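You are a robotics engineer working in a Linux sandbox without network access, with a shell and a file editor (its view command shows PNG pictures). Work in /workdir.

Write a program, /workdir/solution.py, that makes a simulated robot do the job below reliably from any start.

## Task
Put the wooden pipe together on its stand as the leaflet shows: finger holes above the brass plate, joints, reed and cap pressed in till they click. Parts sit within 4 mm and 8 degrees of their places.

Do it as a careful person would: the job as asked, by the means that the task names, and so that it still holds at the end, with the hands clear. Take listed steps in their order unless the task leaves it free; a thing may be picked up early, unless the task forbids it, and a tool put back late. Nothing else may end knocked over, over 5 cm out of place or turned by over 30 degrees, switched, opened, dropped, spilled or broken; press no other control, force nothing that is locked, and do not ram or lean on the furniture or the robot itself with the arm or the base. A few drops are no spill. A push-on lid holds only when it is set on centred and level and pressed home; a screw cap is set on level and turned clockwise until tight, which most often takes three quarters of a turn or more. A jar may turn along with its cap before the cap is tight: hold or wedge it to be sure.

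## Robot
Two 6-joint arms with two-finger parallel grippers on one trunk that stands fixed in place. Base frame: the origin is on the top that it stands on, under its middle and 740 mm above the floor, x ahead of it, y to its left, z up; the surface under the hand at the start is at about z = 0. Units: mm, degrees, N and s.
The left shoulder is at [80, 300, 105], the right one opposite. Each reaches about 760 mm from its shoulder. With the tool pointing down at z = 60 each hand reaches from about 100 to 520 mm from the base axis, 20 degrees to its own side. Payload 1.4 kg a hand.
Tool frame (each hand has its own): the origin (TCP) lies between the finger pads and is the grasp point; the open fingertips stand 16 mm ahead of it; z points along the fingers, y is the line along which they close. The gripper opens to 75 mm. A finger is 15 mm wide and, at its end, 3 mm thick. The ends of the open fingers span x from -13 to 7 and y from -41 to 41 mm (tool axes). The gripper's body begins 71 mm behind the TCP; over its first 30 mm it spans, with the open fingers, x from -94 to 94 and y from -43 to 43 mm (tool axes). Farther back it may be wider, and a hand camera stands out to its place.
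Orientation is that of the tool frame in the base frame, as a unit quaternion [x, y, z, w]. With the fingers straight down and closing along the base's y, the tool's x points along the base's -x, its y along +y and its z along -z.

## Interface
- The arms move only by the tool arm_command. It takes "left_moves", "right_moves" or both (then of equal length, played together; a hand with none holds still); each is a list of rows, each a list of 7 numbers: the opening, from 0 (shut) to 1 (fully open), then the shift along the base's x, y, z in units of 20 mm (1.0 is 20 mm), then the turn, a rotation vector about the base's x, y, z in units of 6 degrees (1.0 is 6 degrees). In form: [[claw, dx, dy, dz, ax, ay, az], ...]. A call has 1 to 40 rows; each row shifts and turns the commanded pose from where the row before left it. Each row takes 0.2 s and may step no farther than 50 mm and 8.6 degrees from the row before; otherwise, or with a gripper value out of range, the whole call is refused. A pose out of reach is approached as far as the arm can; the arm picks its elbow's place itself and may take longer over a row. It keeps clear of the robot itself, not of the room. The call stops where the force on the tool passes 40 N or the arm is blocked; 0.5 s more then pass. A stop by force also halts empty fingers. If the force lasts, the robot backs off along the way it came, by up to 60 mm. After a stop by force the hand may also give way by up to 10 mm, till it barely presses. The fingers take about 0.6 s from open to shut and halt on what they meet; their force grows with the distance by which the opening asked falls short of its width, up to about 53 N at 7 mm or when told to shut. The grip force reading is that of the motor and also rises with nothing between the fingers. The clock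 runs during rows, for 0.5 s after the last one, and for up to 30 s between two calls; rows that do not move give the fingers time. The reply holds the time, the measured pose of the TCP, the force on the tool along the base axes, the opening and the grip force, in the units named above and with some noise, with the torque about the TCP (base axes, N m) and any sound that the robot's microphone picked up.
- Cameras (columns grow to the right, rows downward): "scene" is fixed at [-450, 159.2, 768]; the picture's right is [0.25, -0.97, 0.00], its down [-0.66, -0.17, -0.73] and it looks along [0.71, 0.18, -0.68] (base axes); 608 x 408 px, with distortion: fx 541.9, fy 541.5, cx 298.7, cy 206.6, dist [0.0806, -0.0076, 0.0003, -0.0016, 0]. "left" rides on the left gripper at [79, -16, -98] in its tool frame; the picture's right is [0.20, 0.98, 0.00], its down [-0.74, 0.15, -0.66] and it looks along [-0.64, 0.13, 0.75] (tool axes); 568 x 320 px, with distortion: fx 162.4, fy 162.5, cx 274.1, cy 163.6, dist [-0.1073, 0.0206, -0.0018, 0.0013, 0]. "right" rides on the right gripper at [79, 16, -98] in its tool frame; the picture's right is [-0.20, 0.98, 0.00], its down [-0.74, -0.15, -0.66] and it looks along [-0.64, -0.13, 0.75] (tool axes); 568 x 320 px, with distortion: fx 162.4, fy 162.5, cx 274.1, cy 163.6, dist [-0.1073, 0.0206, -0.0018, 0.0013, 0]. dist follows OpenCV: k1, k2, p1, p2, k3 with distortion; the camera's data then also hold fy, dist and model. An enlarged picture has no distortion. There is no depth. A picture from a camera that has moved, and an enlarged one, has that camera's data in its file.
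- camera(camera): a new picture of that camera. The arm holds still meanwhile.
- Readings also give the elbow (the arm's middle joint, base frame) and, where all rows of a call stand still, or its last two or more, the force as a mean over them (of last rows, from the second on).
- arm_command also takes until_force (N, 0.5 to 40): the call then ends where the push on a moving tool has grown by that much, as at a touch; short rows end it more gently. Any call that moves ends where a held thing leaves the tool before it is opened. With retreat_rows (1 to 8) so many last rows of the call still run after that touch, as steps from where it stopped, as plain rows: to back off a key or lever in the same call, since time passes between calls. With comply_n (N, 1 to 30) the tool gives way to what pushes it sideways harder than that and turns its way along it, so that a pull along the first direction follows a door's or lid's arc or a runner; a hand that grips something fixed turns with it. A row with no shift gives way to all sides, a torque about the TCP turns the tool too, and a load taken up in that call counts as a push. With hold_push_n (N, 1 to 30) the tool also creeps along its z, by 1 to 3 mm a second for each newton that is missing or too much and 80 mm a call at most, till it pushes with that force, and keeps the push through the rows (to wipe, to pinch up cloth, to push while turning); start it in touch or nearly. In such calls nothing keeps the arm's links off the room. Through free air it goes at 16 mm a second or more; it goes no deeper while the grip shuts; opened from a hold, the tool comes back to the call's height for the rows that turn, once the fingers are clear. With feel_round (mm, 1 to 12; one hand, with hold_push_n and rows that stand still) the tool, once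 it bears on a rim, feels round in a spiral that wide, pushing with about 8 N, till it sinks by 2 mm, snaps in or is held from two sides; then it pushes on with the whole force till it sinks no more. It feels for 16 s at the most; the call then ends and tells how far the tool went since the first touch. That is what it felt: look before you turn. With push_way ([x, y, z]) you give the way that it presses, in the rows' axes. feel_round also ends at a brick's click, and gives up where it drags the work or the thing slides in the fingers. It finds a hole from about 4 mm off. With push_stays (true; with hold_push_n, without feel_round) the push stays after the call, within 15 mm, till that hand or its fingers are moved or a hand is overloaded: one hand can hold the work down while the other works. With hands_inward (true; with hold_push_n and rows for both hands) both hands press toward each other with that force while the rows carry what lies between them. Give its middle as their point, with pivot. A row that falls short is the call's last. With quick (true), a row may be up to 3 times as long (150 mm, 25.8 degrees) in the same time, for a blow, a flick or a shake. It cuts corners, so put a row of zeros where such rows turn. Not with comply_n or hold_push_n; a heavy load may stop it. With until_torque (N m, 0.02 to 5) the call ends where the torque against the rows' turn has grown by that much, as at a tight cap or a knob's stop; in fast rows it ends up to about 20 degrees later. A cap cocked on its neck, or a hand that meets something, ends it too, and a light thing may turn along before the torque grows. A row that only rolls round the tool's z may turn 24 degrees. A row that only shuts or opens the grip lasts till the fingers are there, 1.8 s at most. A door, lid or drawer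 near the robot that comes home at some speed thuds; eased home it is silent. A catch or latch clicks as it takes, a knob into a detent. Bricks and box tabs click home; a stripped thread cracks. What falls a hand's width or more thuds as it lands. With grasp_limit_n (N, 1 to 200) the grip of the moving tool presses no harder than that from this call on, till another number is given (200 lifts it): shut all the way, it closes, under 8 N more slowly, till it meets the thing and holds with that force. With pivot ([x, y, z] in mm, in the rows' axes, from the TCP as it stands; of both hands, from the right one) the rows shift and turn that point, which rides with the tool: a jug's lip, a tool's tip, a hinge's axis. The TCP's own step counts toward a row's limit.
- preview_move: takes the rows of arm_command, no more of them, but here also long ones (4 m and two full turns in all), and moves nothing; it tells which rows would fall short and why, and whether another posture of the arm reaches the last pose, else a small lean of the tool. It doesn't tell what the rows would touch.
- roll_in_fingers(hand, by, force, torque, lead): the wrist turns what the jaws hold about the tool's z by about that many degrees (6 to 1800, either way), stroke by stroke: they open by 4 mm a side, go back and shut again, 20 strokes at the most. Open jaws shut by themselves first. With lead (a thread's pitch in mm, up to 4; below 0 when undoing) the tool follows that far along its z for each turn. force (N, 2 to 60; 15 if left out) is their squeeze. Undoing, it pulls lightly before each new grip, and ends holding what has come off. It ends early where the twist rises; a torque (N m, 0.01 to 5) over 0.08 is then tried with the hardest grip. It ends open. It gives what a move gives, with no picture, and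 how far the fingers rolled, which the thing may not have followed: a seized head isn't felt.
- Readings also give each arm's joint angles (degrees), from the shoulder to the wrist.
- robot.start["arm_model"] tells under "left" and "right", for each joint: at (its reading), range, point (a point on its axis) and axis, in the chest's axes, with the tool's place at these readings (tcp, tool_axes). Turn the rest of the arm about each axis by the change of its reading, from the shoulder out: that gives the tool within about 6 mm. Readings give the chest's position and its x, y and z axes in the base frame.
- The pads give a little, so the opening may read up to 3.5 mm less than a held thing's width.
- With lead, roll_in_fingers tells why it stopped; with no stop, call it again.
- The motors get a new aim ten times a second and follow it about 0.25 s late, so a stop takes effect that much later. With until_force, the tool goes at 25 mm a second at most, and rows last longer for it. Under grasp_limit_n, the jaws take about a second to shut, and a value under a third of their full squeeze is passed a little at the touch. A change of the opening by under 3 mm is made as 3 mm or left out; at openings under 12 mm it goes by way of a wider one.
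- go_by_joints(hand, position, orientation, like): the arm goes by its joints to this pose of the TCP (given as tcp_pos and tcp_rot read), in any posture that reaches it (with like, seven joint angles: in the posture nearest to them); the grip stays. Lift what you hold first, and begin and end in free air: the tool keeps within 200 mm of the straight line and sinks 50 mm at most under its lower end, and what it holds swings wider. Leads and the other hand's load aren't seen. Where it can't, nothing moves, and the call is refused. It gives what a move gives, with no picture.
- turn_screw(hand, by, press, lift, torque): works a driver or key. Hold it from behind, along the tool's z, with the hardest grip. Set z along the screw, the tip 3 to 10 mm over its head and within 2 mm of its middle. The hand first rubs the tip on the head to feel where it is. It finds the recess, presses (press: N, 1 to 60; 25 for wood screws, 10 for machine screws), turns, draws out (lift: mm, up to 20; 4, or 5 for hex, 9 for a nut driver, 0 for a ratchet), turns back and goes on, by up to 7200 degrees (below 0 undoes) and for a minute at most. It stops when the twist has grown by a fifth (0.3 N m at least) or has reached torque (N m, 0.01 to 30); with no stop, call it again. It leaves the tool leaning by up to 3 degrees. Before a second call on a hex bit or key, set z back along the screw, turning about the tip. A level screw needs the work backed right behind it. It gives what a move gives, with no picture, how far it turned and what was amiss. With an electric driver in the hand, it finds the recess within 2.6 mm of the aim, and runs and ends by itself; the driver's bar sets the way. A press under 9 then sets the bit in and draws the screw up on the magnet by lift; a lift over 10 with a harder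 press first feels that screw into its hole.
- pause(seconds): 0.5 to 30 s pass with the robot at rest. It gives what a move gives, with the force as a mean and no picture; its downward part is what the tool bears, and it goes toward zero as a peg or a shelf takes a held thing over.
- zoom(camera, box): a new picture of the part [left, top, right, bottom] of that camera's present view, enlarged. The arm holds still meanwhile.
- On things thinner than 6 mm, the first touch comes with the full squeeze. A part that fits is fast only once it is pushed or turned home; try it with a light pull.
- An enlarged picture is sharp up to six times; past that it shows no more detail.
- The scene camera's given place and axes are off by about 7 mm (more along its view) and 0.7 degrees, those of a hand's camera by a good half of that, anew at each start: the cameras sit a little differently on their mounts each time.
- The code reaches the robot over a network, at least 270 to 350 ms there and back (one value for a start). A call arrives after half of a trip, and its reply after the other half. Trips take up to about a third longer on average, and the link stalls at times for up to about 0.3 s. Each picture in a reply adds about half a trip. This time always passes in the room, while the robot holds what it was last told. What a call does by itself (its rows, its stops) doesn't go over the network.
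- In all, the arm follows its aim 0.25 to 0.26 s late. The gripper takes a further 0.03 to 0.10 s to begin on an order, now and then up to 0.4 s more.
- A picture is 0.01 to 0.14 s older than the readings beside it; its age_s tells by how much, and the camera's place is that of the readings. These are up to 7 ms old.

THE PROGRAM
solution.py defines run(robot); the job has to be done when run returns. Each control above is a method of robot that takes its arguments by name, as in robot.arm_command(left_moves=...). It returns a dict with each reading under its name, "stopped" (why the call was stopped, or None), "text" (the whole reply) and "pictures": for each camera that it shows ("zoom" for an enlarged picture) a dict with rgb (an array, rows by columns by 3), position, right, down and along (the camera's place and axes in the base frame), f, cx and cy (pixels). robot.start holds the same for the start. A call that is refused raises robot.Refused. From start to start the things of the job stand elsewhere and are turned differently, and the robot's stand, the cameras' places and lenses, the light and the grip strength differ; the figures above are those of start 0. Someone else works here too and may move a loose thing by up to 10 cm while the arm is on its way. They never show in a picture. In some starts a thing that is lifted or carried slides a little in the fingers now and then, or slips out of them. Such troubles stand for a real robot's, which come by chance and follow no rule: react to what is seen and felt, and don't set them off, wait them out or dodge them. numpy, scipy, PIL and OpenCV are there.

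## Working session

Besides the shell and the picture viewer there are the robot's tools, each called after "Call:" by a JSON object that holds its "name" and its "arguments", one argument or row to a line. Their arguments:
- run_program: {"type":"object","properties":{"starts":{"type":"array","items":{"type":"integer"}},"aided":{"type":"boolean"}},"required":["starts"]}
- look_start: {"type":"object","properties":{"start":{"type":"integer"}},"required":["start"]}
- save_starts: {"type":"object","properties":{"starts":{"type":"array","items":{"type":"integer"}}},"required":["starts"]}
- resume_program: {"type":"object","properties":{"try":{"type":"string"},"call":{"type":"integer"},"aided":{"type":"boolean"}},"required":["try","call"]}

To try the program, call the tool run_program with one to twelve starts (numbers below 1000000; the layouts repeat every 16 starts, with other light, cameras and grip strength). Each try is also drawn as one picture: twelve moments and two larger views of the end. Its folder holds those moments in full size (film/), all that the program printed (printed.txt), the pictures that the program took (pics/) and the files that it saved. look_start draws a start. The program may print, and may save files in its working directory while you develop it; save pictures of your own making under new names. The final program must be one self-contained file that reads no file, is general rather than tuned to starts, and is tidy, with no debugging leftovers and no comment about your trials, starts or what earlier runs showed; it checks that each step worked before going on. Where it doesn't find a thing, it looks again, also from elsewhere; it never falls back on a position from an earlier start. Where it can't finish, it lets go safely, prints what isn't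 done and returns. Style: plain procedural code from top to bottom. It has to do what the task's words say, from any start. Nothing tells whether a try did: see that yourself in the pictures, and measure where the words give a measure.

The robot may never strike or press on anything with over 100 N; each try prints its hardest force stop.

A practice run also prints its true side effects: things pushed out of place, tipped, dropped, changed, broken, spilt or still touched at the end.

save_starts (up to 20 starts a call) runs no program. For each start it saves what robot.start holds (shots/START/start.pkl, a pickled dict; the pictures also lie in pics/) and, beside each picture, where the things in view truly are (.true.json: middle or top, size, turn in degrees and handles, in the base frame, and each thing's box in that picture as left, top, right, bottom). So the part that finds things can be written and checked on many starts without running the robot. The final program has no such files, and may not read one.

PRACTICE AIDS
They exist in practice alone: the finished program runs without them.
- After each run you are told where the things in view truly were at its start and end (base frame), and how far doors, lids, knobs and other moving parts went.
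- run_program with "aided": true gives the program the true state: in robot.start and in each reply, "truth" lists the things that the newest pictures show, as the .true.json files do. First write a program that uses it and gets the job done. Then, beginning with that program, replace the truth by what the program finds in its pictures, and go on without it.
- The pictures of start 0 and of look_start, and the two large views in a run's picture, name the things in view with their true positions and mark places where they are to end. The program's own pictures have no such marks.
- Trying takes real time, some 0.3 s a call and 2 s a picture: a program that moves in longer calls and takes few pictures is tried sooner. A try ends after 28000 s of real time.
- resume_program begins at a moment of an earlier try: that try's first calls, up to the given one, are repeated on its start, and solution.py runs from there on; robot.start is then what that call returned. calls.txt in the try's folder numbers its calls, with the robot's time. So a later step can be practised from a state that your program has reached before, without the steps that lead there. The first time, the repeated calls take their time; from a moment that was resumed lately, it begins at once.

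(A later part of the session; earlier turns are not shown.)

```bash
cd /workdir && cat src/l_grasp.py src/z_run.py
```

```text
# ---------------------------------------------------------------- grasping

AZIMUTHS = np.arange(0, 360, 10)
BACK, SPARE = 45, 16  # the fingers come from so far back, so much wider than the part


def grasps(name, spins):
    """Tool poses in a part's frame: a row for each direction round it, a column for each style."""
    tilt, height, roll = grid(np.arange(0, 121, 7.5), HOLDS[name].heights, [0, 180])
    x, z = HOLDS[name].pinch
    styles = shift(0, 0, height) @ aim(0, tilt) @ turn(Z, roll) @ shift(-x, 0, -z)
    tips = placed(styles, FINGER[FINGER[:, 2] > -12])
    lift = np.clip(HOLDS[name].lowest - (tips[..., 2] - tips[..., 3]).min(1), 0, 4.5)
    return turn(Z, np.asarray(spins)[:, None]) @ shift(0, 0, lift) @ styles


def ease(w, name, T, grips, rise, any_side=False):
    """How well the hand can come, take a part at T and rise, for each grasp; -inf where it can't."""
    trial = SimpleNamespace(**{**vars(w), "things": dict(w.things), "spots": list(w.spots)})
    note(trial, name, T, ON_PIPE)
    tools = T @ grips
    joints = joints_for(w, np.array([tools, tools @ shift(0, 0, -BACK), shift(0, 0, rise) @ tools]))
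    play = leeway(joints).min(0)
    reached, out = play > 3, np.full(play.shape, -np.inf)
    if reached.any():
        joints = joints[:, reached]
        gaps = clearance(trial, joints.reshape(-1, 6), HOLDS[name].width + SPARE)
        tips, rest = np.reshape(gaps, (2, 3, -1)).min(1)
        cost = 2 * np.exp(-play[reached] / 10) + np.exp(-tips / 2) + 3 * np.exp(-rest / 6) + np.abs(joints[0, :, 4]) / 150
        for posture in w.refused:
            cost += 2 * np.exp(-np.linalg.norm(joints - posture, axis=2).min(0) / 25)
        least = np.clip(rest[tips > -0.5].max(initial=-99) - 2, -11, 3)  # less room will do where there is no more
        out[reached] = np.where((tips > -0.5) & (rest > least), -cost, -np.inf)
    if name == "reed" and not any_side:  # fingers that come steeply down have to close across its flat side
        askew = 1 - np.abs(grips[..., 1, 1])
        out -= np.where((grips[..., 2, 0] < 0.7) & (askew > 0.16), np.inf, askew)
    return out


def strength(w, tools):
    """Merit of tool poses for pressing down: the joints give little, and their aims stay in range."""
    joints = joints_for(w, tools)
    give = GIVE * torques(w, joints)
    merit = sum(0.4 * (leeway(joints + force * give) > 0) for force in range(16, 41, 4)) - 2.8
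    return merit - np.nan_to_num(np.abs(give).sum(-1))


def spins_for(T):
    """From where a part can be taken: all round if it stands, else from above."""
    return AZIMUTHS if abs(T[2, 2]) > 0.7 else [bearing(-T[2, :3])]


def holding(w, name):
    return -5 < w.opening - HOLDS[name].width < 3


def take(w, name, grip):
    """Closes the fingers on a part, after a last look; false if it has moved or is not between them."""
    before = place_of(w, name)
    set_fingers(w, HOLDS[name].width + SPARE)
    if not travel(w, joints_for(w, before @ grip @ shift(0, 0, -BACK))) or not check(w, [name]):
        return False
    tool = place_of(w, name) @ grip
    if np.abs(gap(tool, before @ grip)).max() > 8:
        return False
    if straight(w, tool @ shift(0, 0, -BACK + 12)) and reach(w, tool):
        set_fingers(w, 0, grasp_limit_n=HOLDS[name].squeeze)
        dbg('gripped', w.opening, gap(true_tool(w, w.joints), tool))  #DEV
        if holding(w, name):
            held = inverse(true_tool(w, w.joints)) @ place_of(w, name)
            note(w, name, shift(0, -carry(held, [UP * HOLDS[name].heights[0]])[0, 1], 0) @ held, IN_HAND, held=True)
            w.handled.add(name)
            return True
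    w.refused.append(joints_for(w, tool))
    back_off(w, name)
    return False


def back_off(w, name):
    set_fingers(w, HOLDS[name].width + SPARE)
    straight(w, true_tool(w, w.joints) @ shift(0, 0, -BACK), 6)


def yaw_of(T):
    return bearing(T[..., :3, 0])


def wished_yaw(w, name):
    """The thick joint has to face as the stand does, and what it carries as it does."""
    return yaw_of(place_of(w, "thick joint" if name in RACKED else "stand"))


def facing_error(w, name, yaw):
    """How far a part with that yaw has yet to turn."""
    return wrap(wished_yaw(w, name) - yaw, 180 if name == "reed" else 360)


def place_for(w, name, height, yaw=0):
    """The part upright at a height over the foot of what it goes on."""
    under = place_of(w, STEPS[name].on)
    top = carry(under, [UP * SHAPES[STEPS[name].on].height])[0]
    return shift(*top[:2], under[2, 3] + height) @ turn(Z, yaw)


def room_for(w, name, places):
    corners = SHAPES[name].corners
    return room_about(w, placed(places, np.c_[corners, np.zeros(len(corners))]), [name]).min(-1)


def free_places(w, name, T):
    """The part resting as at T, at clear places between those where things have stood."""
    form, count = SHAPES[name], 400
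    corners = w.table[w.random.integers(len(w.table), size=(count, 3))]
    x, y = (w.random.dirichlet([1, 1, 1], count)[..., None] * corners).sum(1).T
    T = shift(*-carry(T, [form.middle])[0, :2], -carry(T, form.corners)[:, 2].min()) @ T
    places = shift(x, y, 0) @ turn(Z, w.random.uniform(0, 360, count)) @ T
    return places[room_for(w, name, places) > 30]


def plan_carry(w, name):
    """The best grasp, and either the yaw that the part gets on the pipe or a better place to take it from."""
    T, rule = place_of(w, name), STEPS[name]
    spins = spins_for(T)
    grips = grasps(name, spins)
    taking = ease(w, name, T, grips, 40)
    seated = place_for(w, name, rule.seat, wished_yaw(w, name))
    putting = ease(w, name, seated, grasps(name, AZIMUTHS), rule.entry - rule.seat + 20)
    putting -= 0.4 * np.abs(grips[0, :, 2, 2] + 0.85) + 0.5 * (grips[0, :, 2, 0] > 0.1)
    if rule.clicks and name not in HOLES:
        putting += strength(w, seated @ grasps(name, AZIMUTHS))
    yaws = wished_yaw(w, name) + AZIMUTHS - np.array(spins)[:, None]
    merit = taking[:, None] + putting
    if name in w.faced:
        errors = np.abs(facing_error(w, name, yaws))[..., None]
        merit -= np.sqrt(errors) / 20 + 0.6 * (errors > 1) * (name in RACKED)
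    i, j, k = np.unravel_index(merit.argmax(), merit.shape)
    dbg('plan', name, merit.max(), 'pick', taking[i, k], 'put', putting[j, k], 'spin', spins[i], 'az', AZIMUTHS[j], 'tilt', np.degrees(np.arccos(-grips[0, k, 2, 2])), 'roll', k % 2 * 180, 'h', HOLDS[name].heights[k // 2 % len(HOLDS[name].heights)], 'feasible', np.isfinite(taking).sum(), np.isfinite(putting).sum())  #DEV
    best, plan = merit.max() + 0.5, None
    if np.isfinite(best):
        plan = SimpleNamespace(grip=grips[i, k], yaw=yaws[i, j], relay=None)
    if best > -4 or (plan and name in RACKED):
        return plan
    for place in free_places(w, name, T)[:60 if len(spins) == 1 else 8]:
        there = ease(w, name, place, grips, 40)
        merit = taking + there + (there + putting.max(0)).max()
        if merit.max() > best:
            best, plan = merit.max(), SimpleNamespace(grip=grips.reshape(-1, 4, 4)[merit.argmax()], relay=place)
    dbg('relay', best, plan and plan.relay)  #DEV
    return plan
# ---------------------------------------------------------------- the job

def begin(robot, hand):
    """All that is known at the start, for working with one hand."""
    start, other = robot.start, {"left": "right", "right": "left"}[hand]
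    bases = {"left": shift(60, 300, 105), "right": shift(60, -300, 105)}
    w = SimpleNamespace(
        robot=robot, hand=hand, base=bases[hand], aimed=tool_read(start, hand), claw=1.0, lenses=start["pictures"],
        mount=inverse(tool_read(start, hand)) @ given_pose(start["pictures"][hand]),
        scene=given_pose(start["pictures"]["scene"]), random=np.random.default_rng(0),
        part=None, clicked=set(), handled=set(), refused=[], floor=120, margin=20)
    take_reading(w, start)
    clear_estimate(w)
    chain = frames(solve_joints(tool_read(start, other), bases[other]), bases[other])
    w.idle = np.r_[placed(chain[-1], finger_balls(75)), body_balls(w, chain)]
    ends = (w.idle[:, :3] - w.idle[:, 3:]).min(0) * [1, 1, 0], (w.idle[:, :3] + w.idle[:, 3:]).max(0)
    w.idle_box = block(patch(*np.transpose(ends)))
    return w


def overview(w):
    """Finds the large things in the scene's picture, and gives the middle of the work place."""
    discover(w, picture(w, camera="scene"), ["leaflet", "stand", "rack", "bell"])
    places = [carry(place_of(w, name), [[0, -300 * (name == "leaflet"), 0]])[0] for name in w.things]
    return np.mean(places or [w.base[:3, 3] + [250, 0, 0]], axis=0)


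def survey(w, centre):
    """Calibrates the arm and finds all things, from high above them at first; false if that fails."""
    straight(w, shift(0, 0, 150 - true_tool(w, w.joints)[2, 3]) @ true_tool(w, w.joints), 15)
    for _ in range(4):
        if search(w, ["leaflet", "stand"], centre, 250, 20) and calibrate(w):
            break
        clear_estimate(w)
        centre = overview(w)
    else:
        return False
    for _ in range(3):
        w.floor = 0 if search(w, SHAPES, centre, 300, 20) else 70
        for name in [name for name in w.things if name != "leaflet" and spot_of(w, name).views < 2]:
            if not inspect(w, name):
                forget(w, name)
                del w.lost[name]
    w.floor, w.margin = 0, 15
    w.table = np.array([middle_of(w, name)[:2] for name in w.things if name != "leaflet"])
    return True


def step_back(w):
    """Lets go of what the hand may still hold, and takes the hand well away from everything."""
    for name in [name for name in w.things if spot_of(w, name).held]:
        let_go(w, name)
    if "stand" in w.things:
        w.margin, target = 50, middle_of(w, "stand") + 100 * UP
        go_look(w, target, 330, from_side(target, bearing(w.base[:3, 3] - target), 45))


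def run(robot):
    for hand in ("left", "right"):
        w = begin(robot, hand)
        centre = overview(w)
        if centre[1] * w.base[1, 3] > 0:  # the things lie before this hand
            break
    undone = list(STEPS)
    try:
        if survey(w, centre) and make_room(w):
            while undone and fit_part(w, undone[0]):
                undone.pop(0)
            if not undone and not straighten(w):
                undone.append("setting the pipe straight")
    except robot.Refused as refusal:
        print("The robot refused a move:", refusal)
        w.aimed = w.read
    step_back(w)
    print("Not done: " + ", ".join(undone) + "." if undone else "The pipe is together.")
    return w  #DEV
```

```bash
cd /workdir && cat src/m_fit.py
```

```text
# ---------------------------------------------------------------- fitting the parts

def height_of(w, name):
    return place_of(w, name)[2, 3] - place_of(w, STEPS[name].on)[2, 3]


def tool_for(w, name, height, yaw, aside=(0, 0)):
    return shift(*aside, 0) @ place_for(w, name, height, yaw) @ inverse(spot_of(w, name).pose)


def line_up(w, name, yaw, height):
    """Brings the held part exactly over its place."""
    on = STEPS[name].on
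    for _ in range(5):
        rim = place_for(w, name, SHAPES[on].height)
        if not holding(w, name) or not check(w, [name, on], carry(rim, sleeve(22, -16, 26 + height - SHAPES[on].height))):
            return False
        tool = tool_for(w, name, height, yaw)
        miss = np.linalg.norm(gap(tool, true_tool(w, w.joints))[:2])
        dbg('miss', gap(tool, true_tool(w, w.joints)))  #DEV
        if not reach(w, tool, 4):
            return False
        if miss < 1.5:
            break
    return miss < 4


def bear_down(w, most, depth):
    """Pushes straight down, harder and harder, till a click, a force or a depth. The soft joints get aims to suit."""
    start, trim, clicked = true_tool(w, w.joints), solve_joints(w.aimed, w.base) - w.joints, set(w.clicked)
    goal, rest, effort = w.joints, np.clip(w.force[Z], -2, 2), torques(w, w.joints)
    for force in np.arange(2.5, 1.15 * most, 2.5):
        aimed = goal + trim + force * effort * (GIVE + FLEX)
        done = leeway(aimed) > -2 and strain(w, as_read(w, aimed)) < 0.96 and command(w, [aimed], 4)
        load = w.force[Z] - rest
        bent = w.joints - load * effort * FLEX
        sunk = start[2, 3] - true_tool(w, bent)[2, 3]
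        goal = joints_for(w, shift(0, 0, -sunk) @ start)
        trim += (goal - bent) * [0.2, 0.2, 0.2, 0.6, 0.6, 0.6]
        dbg('bear', force, gap(true_tool(w, bent), start), 'F', w.force, 'w', w.opening, done, 'strain', strain(w, w.aimed))  #DEV
        if not done or w.clicked > clicked or sunk > depth or load > most + 2:
            break
    command(w, np.linspace(solve_joints(w.aimed, w.base), goal, 5)[1:], 4)
    dbg('eased', gap(true_tool(w, w.joints), start), 'F', w.force)  #DEV


def lower(w, tool):
    """Lets the hand straight down to a pose, or till the part meets something."""
    left, lead = true_tool(w, w.joints)[2, 3] - tool[2, 3], 0.8 * lag(w)
    while left > 0.5:
        lead[2] = np.clip(0.6 * lag(w)[2], -2.5, 2.5)
        done = command(w, [joints_for(w, shift(0, 0, max(left - 3.5, 0)) @ tool)], 2, lead)
        before, left = left, true_tool(w, w.joints)[2, 3] - tool[2, 3]
        dbg('lower', gap(true_tool(w, w.joints), tool), 'F', w.force)  #DEV
        if not done or before - left < 1 or w.force[2] > 8:
            break


def insert(w, name, yaw):
    """Sets the held part into or onto its place, as far as it goes lightly."""
    rule = STEPS[name]
    rim = SHAPES[rule.on].height
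    if rule.entry > rim + 1 and not (line_up(w, name, yaw, rule.entry + 6)
                                     and straight(w, tool_for(w, name, rim + 6, yaw), 3, until_force=8)):
        return False
    for aside in np.r_[[[0, 0]] * 2, ring(1.2, 0, 4)[:, :2], ring(2.2, 0, 6)[:, :2]]:
        if not line_up(w, name, yaw, rim + 6):
            return False
        reach(w, tool_for(w, name, rim + 1.5, yaw, aside), 3, 0.35)
        lower(w, tool_for(w, name, rule.seat, yaw, aside))
        if height_of(w, name) > rule.seat + 1.5:
            bear_down(w, 3, height_of(w, name) - rule.seat)
        dbg('inserted', name, height_of(w, name), aside)  #DEV
        if height_of(w, name) < rim - 4:
            return True
        straight(w, tool_for(w, name, rim + 6, yaw), 4)
    return False


def press_home(w, name):
    """Presses the held part in till it clicks."""
    if name not in w.clicked:
        bear_down(w, 32, height_of(w, name) - STEPS[name].seat + 4)


def leave_on_pipe(w, name):
    """Lets go of a part on the pipe. It can't be lower than its seat, however far the fingers slid."""
    height = max(STEPS[name].seat, height_of(w, name))
    note(w, name, place_for(w, name, height, yaw_of(place_of(w, name))), ON_PIPE)
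    back_off(w, name)


def set_down(w, name, T):
    """Puts the held part down gently at T, on the table or in the rack."""
    if not travel(w, joints_for(w, shift(0, 0, 40) @ T @ inverse(spot_of(w, name).pose))) or not holding(w, name):
        return
    check(w, [name])
    tool = T @ inverse(spot_of(w, name).pose)
    reach(w, shift(0, 0, 22 if name in RACKED else 6) @ tool, 5)
    lower(w, shift(0, 0, -1) @ tool)
    note(w, name, T, ON_TABLE)
    back_off(w, name)


def let_go(w, name):
    """Lets the held part down where it is, till it rests on something, and opens the fingers."""
    lower(w, shift(0, 0, -corners_of(w, name)[:, 2].min()) @ true_tool(w, w.joints))
    note(w, name, place_of(w, name), ON_PIPE)
    back_off(w, name)


def bring(w, name, plan):
    """Carries a part from where it lies to the pipe, or else to where it is easier to take."""
    rule = STEPS[name]
    if not take(w, name, plan.grip):
        return
    origin = place_of(w, name)
    if origin[2, 2] < 0.7 and name in HOLES:
        w.faced.discard(name)  # a lying joint may have rolled
    straight(w, shift(0, 0, 40) @ true_tool(w, w.joints), 6)
    if holding(w, name):
        check(w, [name])
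        if plan.relay is not None:
            set_down(w, name, plan.relay)
        elif (travel(w, joints_for(w, tool_for(w, name, rule.entry + 20, plan.yaw))) and holding(w, name)
              and check(w, [name]) and insert(w, name, plan.yaw)):
            if name == "cap" or (name == "reed" and abs(facing_error(w, name, plan.yaw)) < 3):
                press_home(w, name)
            leave_on_pipe(w, name)
    if spot_of(w, name).held and holding(w, name):
        straight(w, shift(0, 0, max(0, rule.entry + 20 - height_of(w, name)) * on_pipe(w, name, 50)) @ true_tool(w, w.joints), 4)
        for T in [origin, *free_places(w, name, origin)[:20]]:
            if spot_of(w, name).held and holding(w, name):
                set_down(w, name, T)
    if spot_of(w, name).held and holding(w, name):
        let_go(w, name)
    if spot_of(w, name).held:
        print("The", name, "slipped out of the fingers.")
        forget(w, name)


def move_stand(w, distance):
    """Sets the stand about that much farther from the arm."""
    T, turns = place_of(w, "stand"), np.arange(-50, 51, 10)
    places = shift(*(distance * turn(Z, bearing(T[:3, 3] - w.base[:3, 3]) + turns)[:, :3, 0]).T) @ T
    gaps = room_for(w, "stand", places)
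    place = places[np.argmax(np.minimum(gaps, 25) + 60 * np.cos(np.radians(turns)) - 1000 * (gaps < 6))]
    grips = grasps("stand", AZIMUTHS).reshape(-1, 4, 4)
    merit = ease(w, "stand", T, grips, 15) + ease(w, "stand", place, grips, 15) + 2 * strength(w, T @ grips)
    dbg('room', gaps, merit.max(), place)  #DEV
    if gaps.max() >= 6 and np.isfinite(merit.max()) and take(w, "stand", grips[merit.argmax()]):
        held = inverse(spot_of(w, "stand").pose)
        if straight(w, shift(0, 0, 12) @ T @ held, 3):
            reach(w, shift(0, 0, 12) @ place @ held, 4)
        now = place_of(w, "stand")
        now[2, 3] = 0
        lower(w, now @ held)
        note(w, "stand", shift(*now[:3, 3]) @ turn(Z, yaw_of(now)), ON_TABLE)
        back_off(w, "stand")


def make_room(w):
    """Makes sure where the stand is, and that the arm has room to get over the pipe; false if it is not found."""
    for _ in range(3):
        if not locate(w, "stand"):
            return False
        distance = np.linalg.norm((place_of(w, "stand") - w.base)[:2, 3])
        if distance > 235 or "stand" in w.handled:
            break
        move_stand(w, max(42, 220 - distance))
    return True


def measure_facing(w, names):
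    """Looks at upright joints from round about, till it is sure which way their finger holes face."""
    target = np.mean([middle_of(w, name) for name in names], axis=0)
    near, yaws = bearing(w.base[:3, 3] - target), {name: [] for name in names}
    for view, side in enumerate((0, 100, -100, 50)):
        unsure = [name for name, found in yaws.items()
                  if (np.abs(wrap(np.diff(found))) > 2.5).all() and (found or view < 2 or name not in w.faced)]
        if not unsure:
            break
        azimuth = yaw_of(place_of(w, unsure[-1])) - 90 + side / 5 if unsure[-1] in w.faced else near + side
        if go_look(w, target, 140 + 30 * len(names), from_side(target, azimuth, 20)):
            for name in unsure:
                for camera in (w.hand, "scene"):
                    pic = picture(w, corners_of(w, name, 8), camera)
                    if recheck(w, pic, name) and find_holes(w, pic, name):
                        yaws[name].append(yaw_of(place_of(w, name)))
    for name, found in yaws.items():
        if found:
            spin_estimate(w, name, np.median(wrap(np.array(found) - found[-1])))
    dbg('yaws', *[np.array(found) for found in yaws.values()], 'stand', yaw_of(place_of(w, "stand")))  #DEV


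def stroke(w, name, angle):
    """Turns an upright part where it stands, by the angle or by as much of it as the arm can."""
    T = place_of(w, name)
    grips = grasps(name, AZIMUTHS)
    each, merit, merits = ease(w, name, T, grips, 0, any_side=True), ease(w, name, T, grips, 0), []
    for count in range(1, int(abs(angle) // 10) + 2):
        merit = np.minimum(merit, np.roll(each, -count * int(np.sign(angle)), 0))
        merits.append(merit + min(10 * count, abs(angle)) / 40 + 1.5 * (10 * count > abs(angle) - 1))
    count, i, k = np.unravel_index(np.argmax(merits), np.shape(merits))
    angle = np.clip(angle, -10 * (count + 1), 10 * (count + 1))
    dbg('stroke', angle, np.max(merits), 'az', AZIMUTHS[i], 'tilt', np.degrees(np.arccos(-grips[0, k, 2, 2])))  #DEV
    if not np.isfinite(np.max(merits)) or not take(w, name, grips[i, k]):
        return False
    axis = shift(*middle_of(w, name))
    start = true_tool(w, w.joints)
    tools = axis @ turn(Z, np.linspace(0, angle, int(abs(angle) / 3.5) + 3)) @ inverse(axis) @ start
    while len(tools) > 1 and not in_reach(w, joints_for(w, tools)):
        w.refused.append(joints_for(w, tools[-1]))
        tools = tools[:len(tools) * 2 // 3]
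    if command(w, joints_for(w, tools), lead=0.5 * lag(w)):
        home_in(w, tools[-1])
    dbg('turned', gap(true_tool(w, w.joints), tools[-1]), 'F', w.force)  #DEV
    if name in w.clicked:
        for other in w.clicked - {name}:
            spin_estimate(w, other, gap(true_tool(w, w.joints), start)[5])
    note(w, name, place_of(w, name), ON_PIPE)
    back_off(w, name)
    return True


def face(w, name):
    """Turns a joint on the pipe till its finger holes are over the plate, or the reed till its flat side is."""
    for _ in range(10 if name in HOLES else 3):
        if name in HOLES:
            measure_facing(w, sorted({"thick joint", name}, reverse=True))
        error = facing_error(w, name, yaw_of(place_of(w, name))) if name in w.faced else 100
        dbg('facing error', error)  #DEV
        if abs(error) < (2 if name in HOLES else 4):
            return True
        stroke(w, name, error)
        if name == "reed":
            inspect(w, name, 20)
    return False


def take_in_place(w, name):
    """Takes a part on the pipe so that the hand can press it down."""
    T, grips = place_of(w, name), grasps(name, AZIMUTHS).reshape(-1, 4, 4)
    merit = ease(w, name, T, grips, 0) + strength(w, T @ grips)
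    dbg('in place', merit.max(), 'tilt', np.degrees(np.arccos(-grips[merit.argmax(), 2, 2])))  #DEV
    return np.isfinite(merit.max()) and take(w, name, grips[merit.argmax()])


def on_pipe(w, name, play=None):
    """Whether a part is thought to be upright on the pipe, no more than play above its seat."""
    if name not in STEPS or name not in w.things or STEPS[name].on not in w.things:
        return False
    T, play = place_of(w, name), play or (25 if STEPS[name].clicks else 3)
    miss = gap(T, place_for(w, name, STEPS[name].seat))
    return np.linalg.norm(miss[:2]) < 13 and -4 < miss[2] < play and T[2, 2] > 0.95


def locate(w, name):
    """Makes sure where a loose thing is, and searches for it if it has gone."""
    for attempt in range(4):
        centre = w.lost[name][:3, 3] if name in w.lost else np.mean(w.table, axis=0)
        if name not in w.things and name in w.handled & set(STEPS):
            seat = place_for(w, name, STEPS[name].seat + 4 * STEPS[name].clicks)
            if np.linalg.norm(centre[:2] - seat[:2, 3]) < 30:  # it may have dropped into its place
                note(w, name, seat, ON_PIPE)
                if inspect(w, name, 20) and on_pipe(w, name):
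                    return True
                forget(w, name)
        if name not in w.things and name in RACKED:
            locate(w, "rack")
        if name not in w.things and not search(w, SHAPES, centre, 120 * (1 + attempt), 14):
            w.handled.add(name)
        if name in w.things:
            if inspect(w, name):
                return True
            forget(w, name)
    return False


def turn_aside(w, least, most):
    """Turns the pipe on its peg, if need be, till its finger holes face about that many degrees away from the arm."""
    T = place_of(w, "thick joint")
    angle = wrap(yaw_of(T) - 90 - bearing(w.base[:3, 3] - T[:3, 3]))
    excess = np.copysign(np.clip(abs(angle), least, most), angle) - angle
    if abs(excess) > 20:
        stroke(w, "thick joint", excess)


def fetch(w, name):
    """Finds a part and brings it to the pipe. A part in the rack is first turned there, so that it arrives facing right."""
    for _ in range(10):
        if not locate(w, name) or on_pipe(w, name):
            return
        racked = name in RACKED and place_of(w, name)[2, 2] > 0.7
        if racked and name in HOLES:
            measure_facing(w, [name])
        if racked and name not in w.faced and stroke(w, name, 120):
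            continue
        plan = plan_carry(w, name)
        if plan and racked and plan.relay is None and name in w.faced:
            error = facing_error(w, name, plan.yaw)
            if abs(error) > 1 and stroke(w, name, error):
                continue
        if plan:
            bring(w, name, plan)
        if on_pipe(w, name):
            return
        if name == "bell" and not make_room(w):
            return


def fit_part(w, name):
    """One step of the leaflet, tried till it is seen to be done."""
    w.part, clicks = name, STEPS[name].clicks
    if name in RACKED:  # the slim joint's holes have to show, and the fingers need the reed's flat sides
        turn_aside(w, 60 if name == "reed" else 0, 120 if name == "reed" else 110)
    for _ in range(7):
        if not on_pipe(w, name):
            fetch(w, name)
            if not on_pipe(w, name):
                return False
        if not inspect(w, name, 20):
            if name not in w.clicked:
                forget(w, name)
            continue
        dbg('on pipe', name, gap(place_of(w, name), place_for(w, name, STEPS[name].seat))[:3], 'tilt', np.degrees(np.arccos(min(place_of(w, name)[2, 2], 1))))  #DEV
        if on_pipe(w, name, 6 if clicks else 3) and (name in w.clicked or not clicks):
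            return "thick joint" not in w.clicked or not clicks or face(w, "thick joint")
        w.clicked.discard(name)
        if clicks and on_pipe(w, name) and (name == "cap" or face(w, name) or name == "reed") and take_in_place(w, name):
            press_home(w, name)
            leave_on_pipe(w, name)
    return False


def lean_of(w):
    return (middle_of(w, "cap") - middle_of(w, "stand")) * [1, 1, 0]


def straighten(w):
    """The joints have some play: moves the top of the pipe till it is seen to stand over the peg."""
    inspect(w, "stand")
    beyond = np.zeros(3)  # the pipe springs back part of the way
    for tolerance in (2, 2.2, 2.4, 2.6, 2.8, 3, 3.4, 3.8):
        seen = inspect(w, "cap", 20)
        dbg('lean', lean_of(w), 'beyond', beyond)  #DEV
        if seen and np.linalg.norm(lean_of(w)) < tolerance:
            return True
        if seen and take_in_place(w, "cap"):
            beyond = np.clip(0.7 * beyond + 0.6 * lean_of(w), -5, 5)
            reach(w, shift(*-lean_of(w) - beyond) @ true_tool(w, w.joints), 2, 0.4)
            dbg('straightened', lean_of(w), w.force)  #DEV
            reach(w, shift(*-lean_of(w)) @ true_tool(w, w.joints), 2, 0.4)
            note(w, "cap", place_of(w, "cap"), ON_PIPE)
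            back_off(w, "cap")
    return False
```

```bash
cd /workdir && cat t_ry.py; echo ------; cat t_ry2.py; echo ------; cat t_util.py; echo -----; cat harness.py; echo ----; cat tmp/sol_full.py; echo ----; cat tmp/sol_res.py; echo; cat ed.py; cat t_base.py
```

```text
"true reed yaw against the slim joint, with the trace's key lines"
from t_util import *
import re
for run in sys.argv[1:]:
    it=pickle.load(open('runs/'+run+'/log.pkl','rb')); L=open('runs/'+run+'/trace.txt').read().split('\n'); k={}; last=None; rows=[]
    lo=[int(l.split()[0]) for l in L if 'fit_part(reed)' in l][0]
    for i,(n,a,r,t) in enumerate(it):
        tr={NAMES[x['name']]:x for x in r.get('truth') or []}; k.update(tr)
        if i>=lo and 'reed' in tr:
            s=(k['reed']['yaw'],k['slim joint']['yaw'],k['thick joint']['yaw'])
            if last is None or max(abs(np.subtract(s,last)))>1: rows.append((i,1,'      TRUE reed %.0f slim %.0f thick %.0f z %.0f'%(*s,k['reed']['centre'][2]))); last=s
    for l in L:
        if l.strip() and l.split()[0].isdigit() and int(l.split()[0])>=lo and re.search('plan|stroke -?\d|facing error|snap|insert\(|press_home|yaws|leave_on|twins reed|on pipe|gripped',l): rows.append((int(l.split()[0]),0,re.sub(' +',' ',l)[:130]))
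    print(run)
    for i,_,s in sorted(rows,key=lambda r:r[:2]): print(i if _ else '',s)
------
"error of the reed's estimated yaw, picture by picture"
from t_util import *
import glob,re
for run in sorted([r for a in sys.argv[1:] for r in glob.glob('runs/%s_*'%a)],key=lambda r:int(r.split('start')[1])):
    it=pickle.load(open(run+'/log.pkl','rb')); sn=pickle.load(open(run+'/snaps.pkl','rb')); L=open(run+'/trace.txt').read().split('\n'); k={}
    lo=[int(l.split()[0]) for l in L if 'fit_part(reed)' in l]; hi=[int(l.split()[0]) for l in L if 'fit_part(cap)' in l]
    if not lo: continue
    ev={int(l.split()[0]):'SNAP' for l in L if 'snap' in l}; out=[]; last=None
    for i,(n,a,r,t) in enumerate(it):
        for x in r.get('truth') or []: k[NAMES[x['name']]]=x
        if not lo[0]<=i<=(hi or [9999])[0]: continue
        if i in ev: out.append('SNAP')
        if 'grasp_limit_n' in a:
            h=[x for x in a if x.endswith('_moves')][0][:-6]
            if r[h+'_width']<11:
                w=sn[max(j for j in sn if j<i)]; T=true_tool(w,solve_joints(rpose(r,h),w.base)); off=yaw_of(place_of(w,'stand'))-k['stand']['yaw']
                out.append('GRIP(t%.0f askew %.0f->%.0f)'%(np.degrees(np.arccos(-T[2,2])),wrap(bearing(T[:3,1])-90-off-py,180),wrap(bearing(T[:3,1])-90-off-k['reed']['yaw'],180)))
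        py=k['reed']['yaw']
        if i in sn and 'reed' in sn[i].things:
            w=sn[i]; e=wrap(yaw_of(place_of(w,'reed'))-yaw_of(place_of(w,'stand'))-k['reed']['yaw']+k['stand']['yaw'],180); s='%.0f'%e+'h'*spot_of(w,'reed').held
            if s!=last: out.append(s); last=s
    print(run[5:],*out)
------
import sys,pickle,json; sys.path.insert(0,'/workdir')
import numpy as np, cv2
import pipe as P
from pipe import *
from dev import load
from mont import mont
np.set_printoptions(suppress=True,linewidth=220,precision=1,sign=' ',floatmode='fixed')
cv2.setNumThreads(1)
NAMES={'pipe stand':'stand','joint rack':'rack','pipe bell':'bell','wide ferrule':'wide ferrule','narrow ferrule':'narrow ferrule','thick pipe joint':'thick joint','slim pipe joint':'slim joint','cane reed':'reed','reed cap':'cap','leaflet':'leaflet'}
def tpose(t):
    n=NAMES[t['name']]; return shift(*t['centre'])@turn(Z,t['yaw'])@turn(Y,t['tilt'])@shift(0,0,-t['size'][2]/2)
def truth(s):
    return {NAMES[x['name']]:tpose(x) for c in('scene','left','right') for x in json.load(open(f'/workdir/shots/{s%16}/pics/000_{c}.true.json'))['things']}
def cpose(p): return pose(Rotation.from_matrix(np.array([p['right'],p['down'],p['along']]).T).as_matrix(),p['position'])
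def rpose(r,h): return pose(Rotation.from_quat(r[h+'_tcp_rot']).as_matrix(),r[h+'_tcp_pos'])
def world(start,h):
    side=1 if h=='left' else -1; w=SimpleNamespace(hand=h,side=side,base=shift(60,300*side,105),errors=ERRORS.copy(),spread=np.diag(ERROR_SPREAD**2),spots=[],things={},lost={},sightings=[],opening=75,idle=np.zeros((0,4)))
    w.mount=inverse(rpose(start,h))@cpose(start['pictures'][h]); w.scene=cpose(start['pictures']['scene']); w.joints=solve_joints(rpose(start,h),w.base); return w
def dots(im,uv,c,k=1,r=.7):
    for a,b in (uv+.5)*k-.5:
        if abs(a)<1e4 and abs(b)<1e4: cv2.circle(im,(int(a*16),int(b*16)),int(r*16),c,-1,cv2.LINE_AA,4)
def draw(w,pic,names=None,k=1,balls=False,im=None,seen=None,c=(255,0,0)):
    if im is None: im=cv2.resize(pic.rgb[...,::-1],None,fx=k,fy=k,interpolation=cv2.INTER_CUBIC)
    C=camera_of(w,pic.joints,pic.by_hand)
    for n in (w.things if names is None else names):
        S=expect(w,pic,spot_of(w,n))[0] if seen is None else seen
        pts,d,sh=shown_edges(w,pic,n,S); dots(im,pixels(pic,carry(S,pts)),c,k)
    if balls:
        B=robot_balls(w,pic.joints,pic.opening); c=carry(inverse(C),B[:,:3])
        for p,uv,r in zip(c,pixels(pic,c),B[:,3]):
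            if p[2]>r+10: cv2.circle(im,tuple(int(v*k) for v in uv),int(k*r*pic.focal/p[2]),(0,255,0),1,cv2.LINE_AA)
    return im
-----
"development harness: traces pipe.py, logs replies, keeps snapshots and checkpoints"
import sys,pickle,time,copy,traceback,os
import numpy as np, cv2
import pipe as P
from dev import Log
from types import SimpleNamespace
np.set_printoptions(suppress=True,linewidth=250,precision=1,floatmode='fixed')
cv2.setNumThreads(1)
NAMES={'pipe stand':'stand','joint rack':'rack','pipe bell':'bell','wide ferrule':'wide ferrule','narrow ferrule':'narrow ferrule','thick pipe joint':'thick joint','slim pipe joint':'slim joint','cane reed':'reed','reed cap':'cap','leaflet':'leaflet'}
def tpose(t): return P.shift(*t['centre'])@P.turn(2,t['yaw'])@P.turn(1,t['tilt'])@P.shift(0,0,-t['size'][2]/2)
def brief(v):
    if isinstance(v,SimpleNamespace): return '' if hasattr(v,'robot') else '<pic>' if hasattr(v,'rgb') else '<ns>'
    if isinstance(v,np.ndarray): return 'T'+str(v[:3,3]) if v.shape==(4,4) else str(v) if v.size<9 else 'arr%s'%(v.shape,)
    if isinstance(v,(float,np.floating)): return '%.2f'%v
    if isinstance(v,dict): return '{..}'
    if isinstance(v,(list,tuple)): return '['+','.join(brief(a) for a in v[:10])+']'
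    if callable(v): return 'fn'
    return str(v)
class H:
    def __init__(s,robot,traced,quiet=(),checkpoints=(),base=0):
        s.R=Log(robot); s.f=open('trace.txt','w'); s.depth=0; s.snaps={}; s.w=None; s.base=base; s.t0=time.process_time(); P.dbg=s.dbg; s.known={}
        for n in traced: s.trace(n,n in quiet,n in checkpoints)
        for n in('observe','discover'): s.snap(n)
        pic=P.picture
        def picture(w,*a,**k):
            p=pic(w,*a,**k); p.index=len(s.R.items)-1; s.shot(w,p); return p
        P.picture=picture
    def now(s): return next((r['t'] for n,k,r,t in s.R.items[::-1] if 't' in r),0)
    def dbg(s,*a): print('%4d %6.1f '%(s.base+len(s.R.items)-1,s.now())+'  '*s.depth+' '.join(brief(v) for v in a),file=s.f,flush=True)
    def trace(s,name,quiet,check):
        f=getattr(P,name)
        def g(*a,**k):
            if a and isinstance(a[0],SimpleNamespace) and hasattr(a[0],'robot'): s.w=a[0]
            if check: s.check(s.w,name)
            args=','.join(x for x in [brief(v) for v in a]+['%s=%s'%(n,brief(v)) for n,v in k.items()] if x)
            if not quiet: s.dbg(name+'('+args+')')
            s.depth+=1
            try: r=f(*a,**k)
            finally: s.depth-=1
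            if quiet: s.dbg(name+'('+args+')','->',r)
            elif r is not None: s.dbg(' ->',r)
            return r
        setattr(P,name,g)
    def shot(s,w,p):
        s.snaps[p.index]=SimpleNamespace(**{k:v for k,v in vars(w).items() if k not in('robot','sightings','spots','things','random','lenses')},things={n:i for i,n in enumerate(w.things)},spots=[copy.copy(P.spot_of(w,n)) for n in w.things],sightings=[])
    def snap(s,name):
        f=getattr(P,name)
        def g(w,pic,*a,**k):
            r=f(w,pic,*a,**k); s.shot(w,pic); return r
        setattr(P,name,g)
    def check(s,w,tag=''):
        n=s.base+len(s.R.items)-1; r=w.robot; w.robot=None; pickle.dump(w,open('w_%d.pkl'%n,'wb')); w.robot=r; s.dbg('CHECKPOINT',n,tag)
    def truth(s):
        for n,k,r,t in s.R.items:
            for x in r.get('truth') or []: s.known[NAMES[x['name']]]=tpose(x)
        return s.known
    def compare(s,w):
        tr=s.truth(); names=[n for n in w.things if n in tr and n not in('leaflet',)]
        if len(names)<2: return
        a=np.array([P.carry(P.place_of(w,n),[P.SHAPES[n].middle])[0] for n in names]); b=np.array([P.carry(tr[n],[P.SHAPES[n].middle])[0] for n in names])
        ok=np.linalg.norm(a-b,axis=1)<50
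        if ok.sum()<2: ok[:]=True
        u,v=a[ok]-a[ok].mean(0),b[ok]-b[ok].mean(0); ang=np.degrees(np.arctan2((u[:,0]*v[:,1]-u[:,1]*v[:,0]).sum(),(u[:,:2]*v[:,:2]).sum()))
        A=P.shift(*b[ok].mean(0)[:2],0)@P.turn(2,ang)@P.shift(*-a[ok].mean(0)[:2],0); out=[]
        for n in P.SHAPES:
            if n not in w.things: out.append(n[:5]+' MISSING'); continue
            if n not in tr: continue
            T=A@P.place_of(w,n); m=[P.SHAPES[n].middle]; d=P.carry(T,m)[0]-P.carry(tr[n],m)[0]
            out.append('%s %.1f/%.1f t%.0f'%(n[:5],np.linalg.norm(d[:2]),d[2],np.degrees(np.arccos(np.clip(T[:3,2]@tr[n][:3,2],-1,1))))+(' y%.0f'%P.gap(T,tr[n])[5] if n in('stand','rack','leaflet','reed') else ''))
        s.dbg('VS TRUTH','|'.join(out)); return '|'.join(out)
    def close(s):
        s.dbg('END cpu %.0f'%(time.process_time()-s.t0)); s.R.save(); pickle.dump(s.snaps,open('snaps.pkl','wb'))
def resume(path,call,h):
    w=pickle.load(open('/workdir/runs/%s/w_%d.pkl'%(path,call),'rb')); w.robot=h.R; h.w=w; h.base=call; return w
----
import sys; sys.path.insert(0,'/workdir')
from harness import *
TR='survey search calibrate make_room fit_part fetch locate inspect bring take line_up insert set_down leave_on_pipe measure_facing stroke face take_in_place press_home straighten turn_aside step_back let_go forget'.split(); Q='go_look travel observe'.split()
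def run(robot):
    h=H(robot,TR+Q,quiet=Q,checkpoints=['fit_part','face','take_in_place','make_room','straighten'])
    try: h.check(P.run(h.R))
    except Exception: h.dbg(traceback.format_exc()); print(traceback.format_exc()[-400:])
    h.close()
----
import sys; sys.path.insert(0,'/workdir')
from harness import *
TR='survey search calibrate make_room fit_part fetch locate inspect bring take line_up insert set_down leave_on_pipe measure_facing stroke face take_in_place press_home straighten turn_aside step_back let_go forget'.split(); Q='go_look travel observe'.split()
RUN,CALL,FIRST='015_start14',500,'reed'
def run(robot):
    h=H(robot,TR+Q,quiet=Q,checkpoints=['fit_part','face','take_in_place','make_room','straighten'])
    try:
        w=resume(RUN,CALL,h); names=list(P.STEPS)
        for n in names[names.index(FIRST):]:
            if not P.fit_part(w,n): print('failed',n); break
        else: print('straight',P.straighten(w))
        P.step_back(w); h.check(w)
    except Exception: h.dbg(traceback.format_exc()); print(traceback.format_exc()[-400:])
    h.close()

def sub(p,a,b):
    import glob
    p=glob.glob('/workdir/src/'+p+'*.py')[0]; s=open(p).read(); assert s.count(a)==1,(p,s.count(a),a); open(p,'w').write(s.replace(a,b))
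def func(p,name,new):
    "replace a top-level function"
    import glob,re
    p=glob.glob('/workdir/src/'+p+'*.py')[0]; s=open(p).read().rstrip('\n')+'\n'; m=re.search(r'^def '+name+r'\(.*?(?=^\S|\Z)',s,re.S|re.M); assert m,name
    s=s[:m.start()]+(new.strip('\n')+'\n\n\n' if new.strip() else '')+s[m.end():]; open(p,'w').write(s.rstrip('\n')+'\n')
import re,glob,sys
def build(out='pipe.py',final=False):
    s=''.join(open(f).read().rstrip('\n')+'\n\n\n' for f in sorted(glob.glob('/workdir/src/*.py')))
    if final: s=''.join(l for l in s.splitlines(True) if not l.rstrip().endswith('#DEV'))
    else: s+='def dbg(*a): pass\n'
    open('/workdir/'+out,'w').write(s.rstrip('\n')+'\n')
if __name__=='__main__':
    build()
    if 'final' in sys.argv: build('solution.py',True)
```

```bash
cd /workdir && ls runs | tail -40; for s in 16 17 18 19 20 21 22 23 28 29 30 31; do echo "== $s"; grep -h "plan reed" runs/018_start$s/printed.txt | cut -c1-170; done
```

```text
009_start7
009_start8
010_start8
011_start8
012_start8
013_start0
013_start1
013_start10
013_start11
013_start2
013_start3
013_start4
013_start5
013_start6
013_start7
013_start8
013_start9
014_start1
015_start1
015_start12
015_start13
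015_start14
015_start15
015_start2
015_start8
015_start9
016_start14
017_start14
018_start16
018_start17
018_start18
018_start19
018_start20
018_start21
018_start22
018_start23
018_start28
018_start29
018_start30
018_start31
== 16
== 17
== 18
== 19
== 20
== 21
== 22
== 23
== 28
== 29
== 30
== 31
```

```bash
cd /workdir && export OMP_NUM_THREADS=1; for s in 16 17 18 19 20 21 22 23 28 29 30 31; do echo "== $s"; grep -h "plan reed" runs/018_start$s/trace.txt | sed 's/  */ /g' | cut -c1-150; done; python3 t_ry2.py 018 015 013
```

```text
== 16
 490 745.9 plan reed -4.51 pick -1.09 put -2.55 spin 10 az 340 tilt 45.00 roll 0 h 21 feasible 67 43
 514 780.5 plan reed -3.83 pick -1.28 put -2.55 spin 340 az 340 tilt 45.00 roll 0 h 21 feasible 22 43
== 17
 590 856.3 plan reed -4.34 pick -1.26 put -3.08 spin 160 az 340 tilt 45.00 roll 0 h 21 feasible 76 52
== 18
 565 865.6 plan reed -3.86 pick -1.20 put -1.79 spin 200 az 350 tilt 52.50 roll 0 h 21 feasible 55 50
 587 900.0 plan reed -2.86 pick -1.07 put -1.79 spin 170 az 350 tilt 52.50 roll 0 h 21 feasible 48 50
== 19
 608 913.9 plan reed -5.90 pick -1.21 put -4.69 spin 210 az 210 tilt 52.50 roll 0 h 21 feasible 34 3
== 20
 481 733.6 plan reed -6.10 pick -1.15 put -4.13 spin 180 az 20 tilt 45.00 roll 0 h 21 feasible 92 22
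 502 763.7 plan reed -5.61 pick -1.48 put -4.13 spin 200 az 20 tilt 45.00 roll 0 h 21 feasible 113 22
== 21
 496 785.4 plan reed -4.32 pick -0.87 put -3.46 spin 340 az 340 tilt 52.50 roll 0 h 21 feasible 10 13
== 22
 599 934.0 plan reed -3.08 pick -1.10 put -1.99 spin 210 az 210 tilt 52.50 roll 0 h 21 feasible 49 52
== 23
 549 800.6 plan reed -3.50 pick -0.93 put -2.58 spin 210 az 210 tilt 45.00 roll 0 h 21 feasible 32 44
== 28
 531 827.1 plan reed -2.97 pick -0.83 put -2.14 spin 190 az 10 tilt 45.00 roll 0 h 21 feasible 98 70
== 29
 601 866.7 plan reed -4.69 pick -0.77 put -3.92 spin 200 az 20 tilt 45.00 roll 0 h 21 feasible 6 25
== 30
 553 850.6 plan reed -3.37 pick -0.98 put -2.39 spin 160 az 340 tilt 52.50 roll 0 h 21 feasible 77 34
== 31
 578 809.2 plan reed -2.79 pick -0.74 put -2.06 spin 180 az 0 tilt 45.00 roll 0 h 21 feasible 30 67
013_start0 -1 GRIP(t0 askew -40->-40) -0 -29 -17 -16 GRIP(t46 askew -15->-15) -15h -14h -15h -16 -11 14 4 GRIP(t81 askew -22->-20) GRIP(t81 askew -20->-20) SNAP 1 -2
015_start2 -0 GRIP(t30 askew -10->-14) -5 -3 -2 GRIP(t53 askew -12->-15) -5h -4h -3h -4h -3h -2h GRIP(t53 askew -15->-15) SNAP -2 1 48 3
013_start2 8 4 GRIP(t29 askew -6->-6) -48 GRIP(t25 askew -57->-47) -37 24 3 GRIP(t22 askew 12->13) 0 1 GRIP(t53 askew 1->12) 12h GRIP(t52 askew 12->12) SNAP 13 5
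013_start3 -7 7 GRIP(t52 askew 47->45) 5h GRIP(t53 askew 46->46) SNAP 6 1 3
013_start4 8 -2 GRIP(t45 askew -10->-10) -1h -0h -1h -1 -0 -21 1 2 -6 GRIP(t73 askew -27->-27) GRIP(t73 askew -27->-27) 11 4 6 17 15 -4 7 GRIP(t74 askew 19->18) 4 GRIP(t67 askew 43->44) GRIP(t67 askew 44->44) 5 1 -1 GRIP(t66 askew 39->33) -8 -2 GRIP(t65 askew 38->44) GRIP(t65 askew 44->44) 2 0 10 GRIP(t75 askew 49->47) GRIP(t75 askew 47->47) SNAP 8 1
013_start5 64 -1 2 GRIP(t45 askew -38->-40) 0 -8 GRIP(t51 askew -38->-30) 0h 1h GRIP(t52 askew -31->-31) SNAP -0 3 4
013_start6 -56 14 1 10 GRIP(t52 askew 39->41) 1h 0h GRIP(t53 askew 41->41) SNAP 2 3
013_start7 2 -0 10 GRIP(t52 askew 30->31) 1h 0h 1h GRIP(t52 askew 31->31) SNAP 0 4
015_start8 0 -0 GRIP(t52 askew -20->-21) -1h 0h 1h -0h GRIP(t53 askew -20->-20) SNAP 4 -0 -1
015_start9 1 -0 GRIP(t53 askew 30->30) -0h 0h 1h GRIP(t53 askew 30->30) SNAP 0 -2
013_start9 -13 -2 GRIP(t45 askew -2->-2) -1 -0 GRIP(t30 askew -40->-41) 0 1 GRIP(t43 askew 11->17) 7 2 10 3 GRIP(t51 askew 40->42) 12h GRIP(t49 askew 43->43) SNAP 12 17
013_start10 -6 -7 GRIP(t53 askew -37->-40) -10h -9h GRIP(t51 askew -40->-40) -25 -22 -19 -13 -10 GRIP(t81 askew -50->-51) GRIP(t81 askew -51->-51) SNAP -8 -5
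013_start11 5 1 -26 -4 GRIP(t53 askew -5->-14) -14h -14 -4 6 -6 6 4 GRIP(t62 askew 4->10) GRIP(t62 askew 10->10) 15 -50 -33 -20 -13 -3 -2 GRIP(t63 askew 8->10) GRIP(t63 askew 10->10) SNAP -0 -1
015_start12 -1 GRIP(t45 askew -1->-1) -1h -0h GRIP(t45 askew -1->-1) 15 1 GRIP(t90 askew 0->-1) -2 1 0 GRIP(t52 askew 0->0) GRIP(t52 askew 0->0) SNAP 1
015_start14 1 GRIP(t52 askew -20->-19) 1h 4h GRIP(t52 askew -16->-16) -50
015_start15 -1 GRIP(t45 askew -1->-1) -1h -0h -1h -0h GRIP(t46 askew -0->-0) SNAP -1 -0
018_start16 0 GRIP(t23 askew -20->-20) 1 0 GRIP(t45 askew -20->-20) 1h 0h 1h SNAP 1
018_start17 -2 GRIP(t45 askew -22->-21) -1h -0h SNAP 1 0
018_start18 -0 GRIP(t30 askew -10->-10) -1 GRIP(t52 askew -11->-14) -4h -3h -2h SNAP -2 -0 1 0
018_start19 -71 -77 -1 -0 GRIP(t53 askew 30->43) 13h 12h 11h 12h SNAP 11 4
018_start20 -3 -1 GRIP(t0 askew 10->10) 0 1 GRIP(t45 askew 21->21) 1h -0h -1h SNAP -1 -0 -1
018_start21 30 1 0 GRIP(t53 askew -20->-20) -0h 0h -0h SNAP 0 1
018_start22 -1 GRIP(t53 askew 29->29) 0h -1h -0h 0h SNAP 0 -2 -3
018_start23 1 -1 -0 GRIP(t45 askew 30->15) -15h -16h SNAP -16 -6 -4
018_start28 -2 -1 GRIP(t45 askew 9->16) 6h 5h 4h SNAP 4 0 -0
018_start29 -0 -1 -0 GRIP(t45 askew 19->19) -2h -1h SNAP -2 -1
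018_start30 0 GRIP(t53 askew -20->-19) 1h 2h SNAP 3 0 -0
018_start31 0 -1 GRIP(t45 askew -1->-1) -1h -0h -1h SNAP -1 0 -0
```

```bash
cd /workdir && export OMP_NUM_THREADS=1; python3 t_ry.py 018_start19 018_start23 | cut -c1-140
```

```text
018_start19
  602 904.8 yaws [114.2 112.8] stand 114.71
  602 904.8 facing error 1.20
602       TRUE reed -8 slim 113 thick 114 z 33
  608 913.9 twins reed 2.50 2.35 3.85 3.84 2.55 2.60
  608 913.9 plan reed -5.90 pick -1.21 put -4.69 spin 210 az 210 tilt 52.50 roll 0 h 21 feasible 34 3
  618 927.8 gripped 7.90 [ 0.3 0.1 -0.0 0.1 0.1 0.1]
618       TRUE reed -21 slim 113 thick 114 z 33
623       TRUE reed -78 slim 113 thick 114 z 312
  625 936.3 insert(reed,113.51)
  646 960.0 press_home(reed)
  650 965.7 TEXT heard: snap
  651 969.0 leave_on_pipe(reed)
  660 984.1 twins reed 3.61 2.73 2.32 2.22 2.30 3.39
  660 984.1 on pipe reed [-1.3 0.1 0.1] tilt 0.46
  668 998.2 yaws [114.2 114.6] stand 114.75
  668 998.2 facing error 0.35
  674 1007.2 plan cap -4.28 pick -1.36 put -2.92 spin 0.00 az 210 tilt 67.50 roll 0 h 24 feasible 14 20
  683 1018.7 gripped 23.00 [-0.0 0.2 0.6 -0.2 0.0 -0.3]
  690 1030.7 insert(cap,324.75)
  720 1065.0 press_home(cap)
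  723 1069.2 TEXT heard: snap
  724 1072.5 leave_on_pipe(cap)
  733 1088.3 on pipe cap [ 0.4 0.0 -0.7] tilt 0.55
  741 1100.8 yaws [115.4 115.5] stand 114.70
  741 1100.8 facing error -0.74
018_start23
  528 760.0 yaws [] stand 118.46
  528 760.0 facing error 0.32
  528 760.0 stroke 50.00 1.66 az 220 tilt 67.50
528       TRUE reed -59 slim 118 thick 117 z 33
  539 780.2 gripped 28.70 [ 0.1 -0.5 0.5 -0.2 -0.0 0.1]
541       TRUE reed -59 slim 167 thick 167 z 33
  549 800.6 twins reed 3.53 3.54 2.15 2.13 2.31 3.12
  549 800.6 plan reed -3.50 pick -0.93 put -2.58 spin 210 az 210 tilt 45.00 roll 0 h 21 feasible 32 44
  557 813.2 gripped 7.80 [ 0.7 0.3 -0.0 0.1 -0.0 0.1]
557       TRUE reed -44 slim 167 thick 167 z 33
562       TRUE reed 4 slim 167 thick 167 z 310
  564 821.8 insert(reed,167.69)
  583 843.5 press_home(reed)
  590 852.4 TEXT heard: snap
  591 856.4 leave_on_pipe(reed)
  599 867.1 twins reed 3.49 2.70 2.05 2.32 2.90 2.39
  599 867.1 on pipe reed [ 4.6 1.5 -0.2] tilt 1.21
  607 877.3 yaws [164.0 166.2] stand 118.47
  607 877.3 facing error -46.58
  607 877.3 stroke -46.58 1.50 az 210 tilt 67.50
  618 895.2 gripped 28.70 [ 0.0 -0.4 0.0 0.0 0.0 -0.1]
620       TRUE reed -42 slim 121 thick 121 z 277
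  630 910.9 yaws [] stand 118.46
  630 910.9 facing error -0.34
  636 922.1 plan cap -2.53 pick -0.64 put -1.89 spin 0.00 az 260 tilt 82.50 roll 0 h 34 feasible 33 146
  671 968.1 plan cap -2.46 pick -0.46 put -2.00 spin 0.00 az 260 tilt 90.00 roll 0 h 34 feasible 15 146
  679 978.7 gripped 22.60 [ 0.2 -0.1 0.5 0.0 -0.1 -0.2]
  686 987.9 insert(cap,378.46)
  709 1016.3 press_home(cap)
  712 1021.7 TEXT heard: snap
  713 1025.7 leave_on_pipe(cap)
  721 1038.8 on pipe cap [-2.2 -0.0 -0.9] tilt 1.82
  730 1057.2 yaws [] stand 118.45
  730 1057.2 facing error -0.36
  754 1098.5 gripped 22.60 [-0.0 -1.0 -0.1 0.3 0.1 0.1]/workdir/t_ry.py:13: SyntaxWarning: invalid escape sequence '\d'
  if l.strip() and l.split()[0].isdigit() and int(l.split()[0])>=lo and re.search('plan|stroke -?\d|facing error|snap|insert\(|press_home|yaws|leave_on|twins reed|on pipe|gripped',l): rows.append((int(l.split()[0]),0,re.sub(' +',' ',l)[:130]))
```

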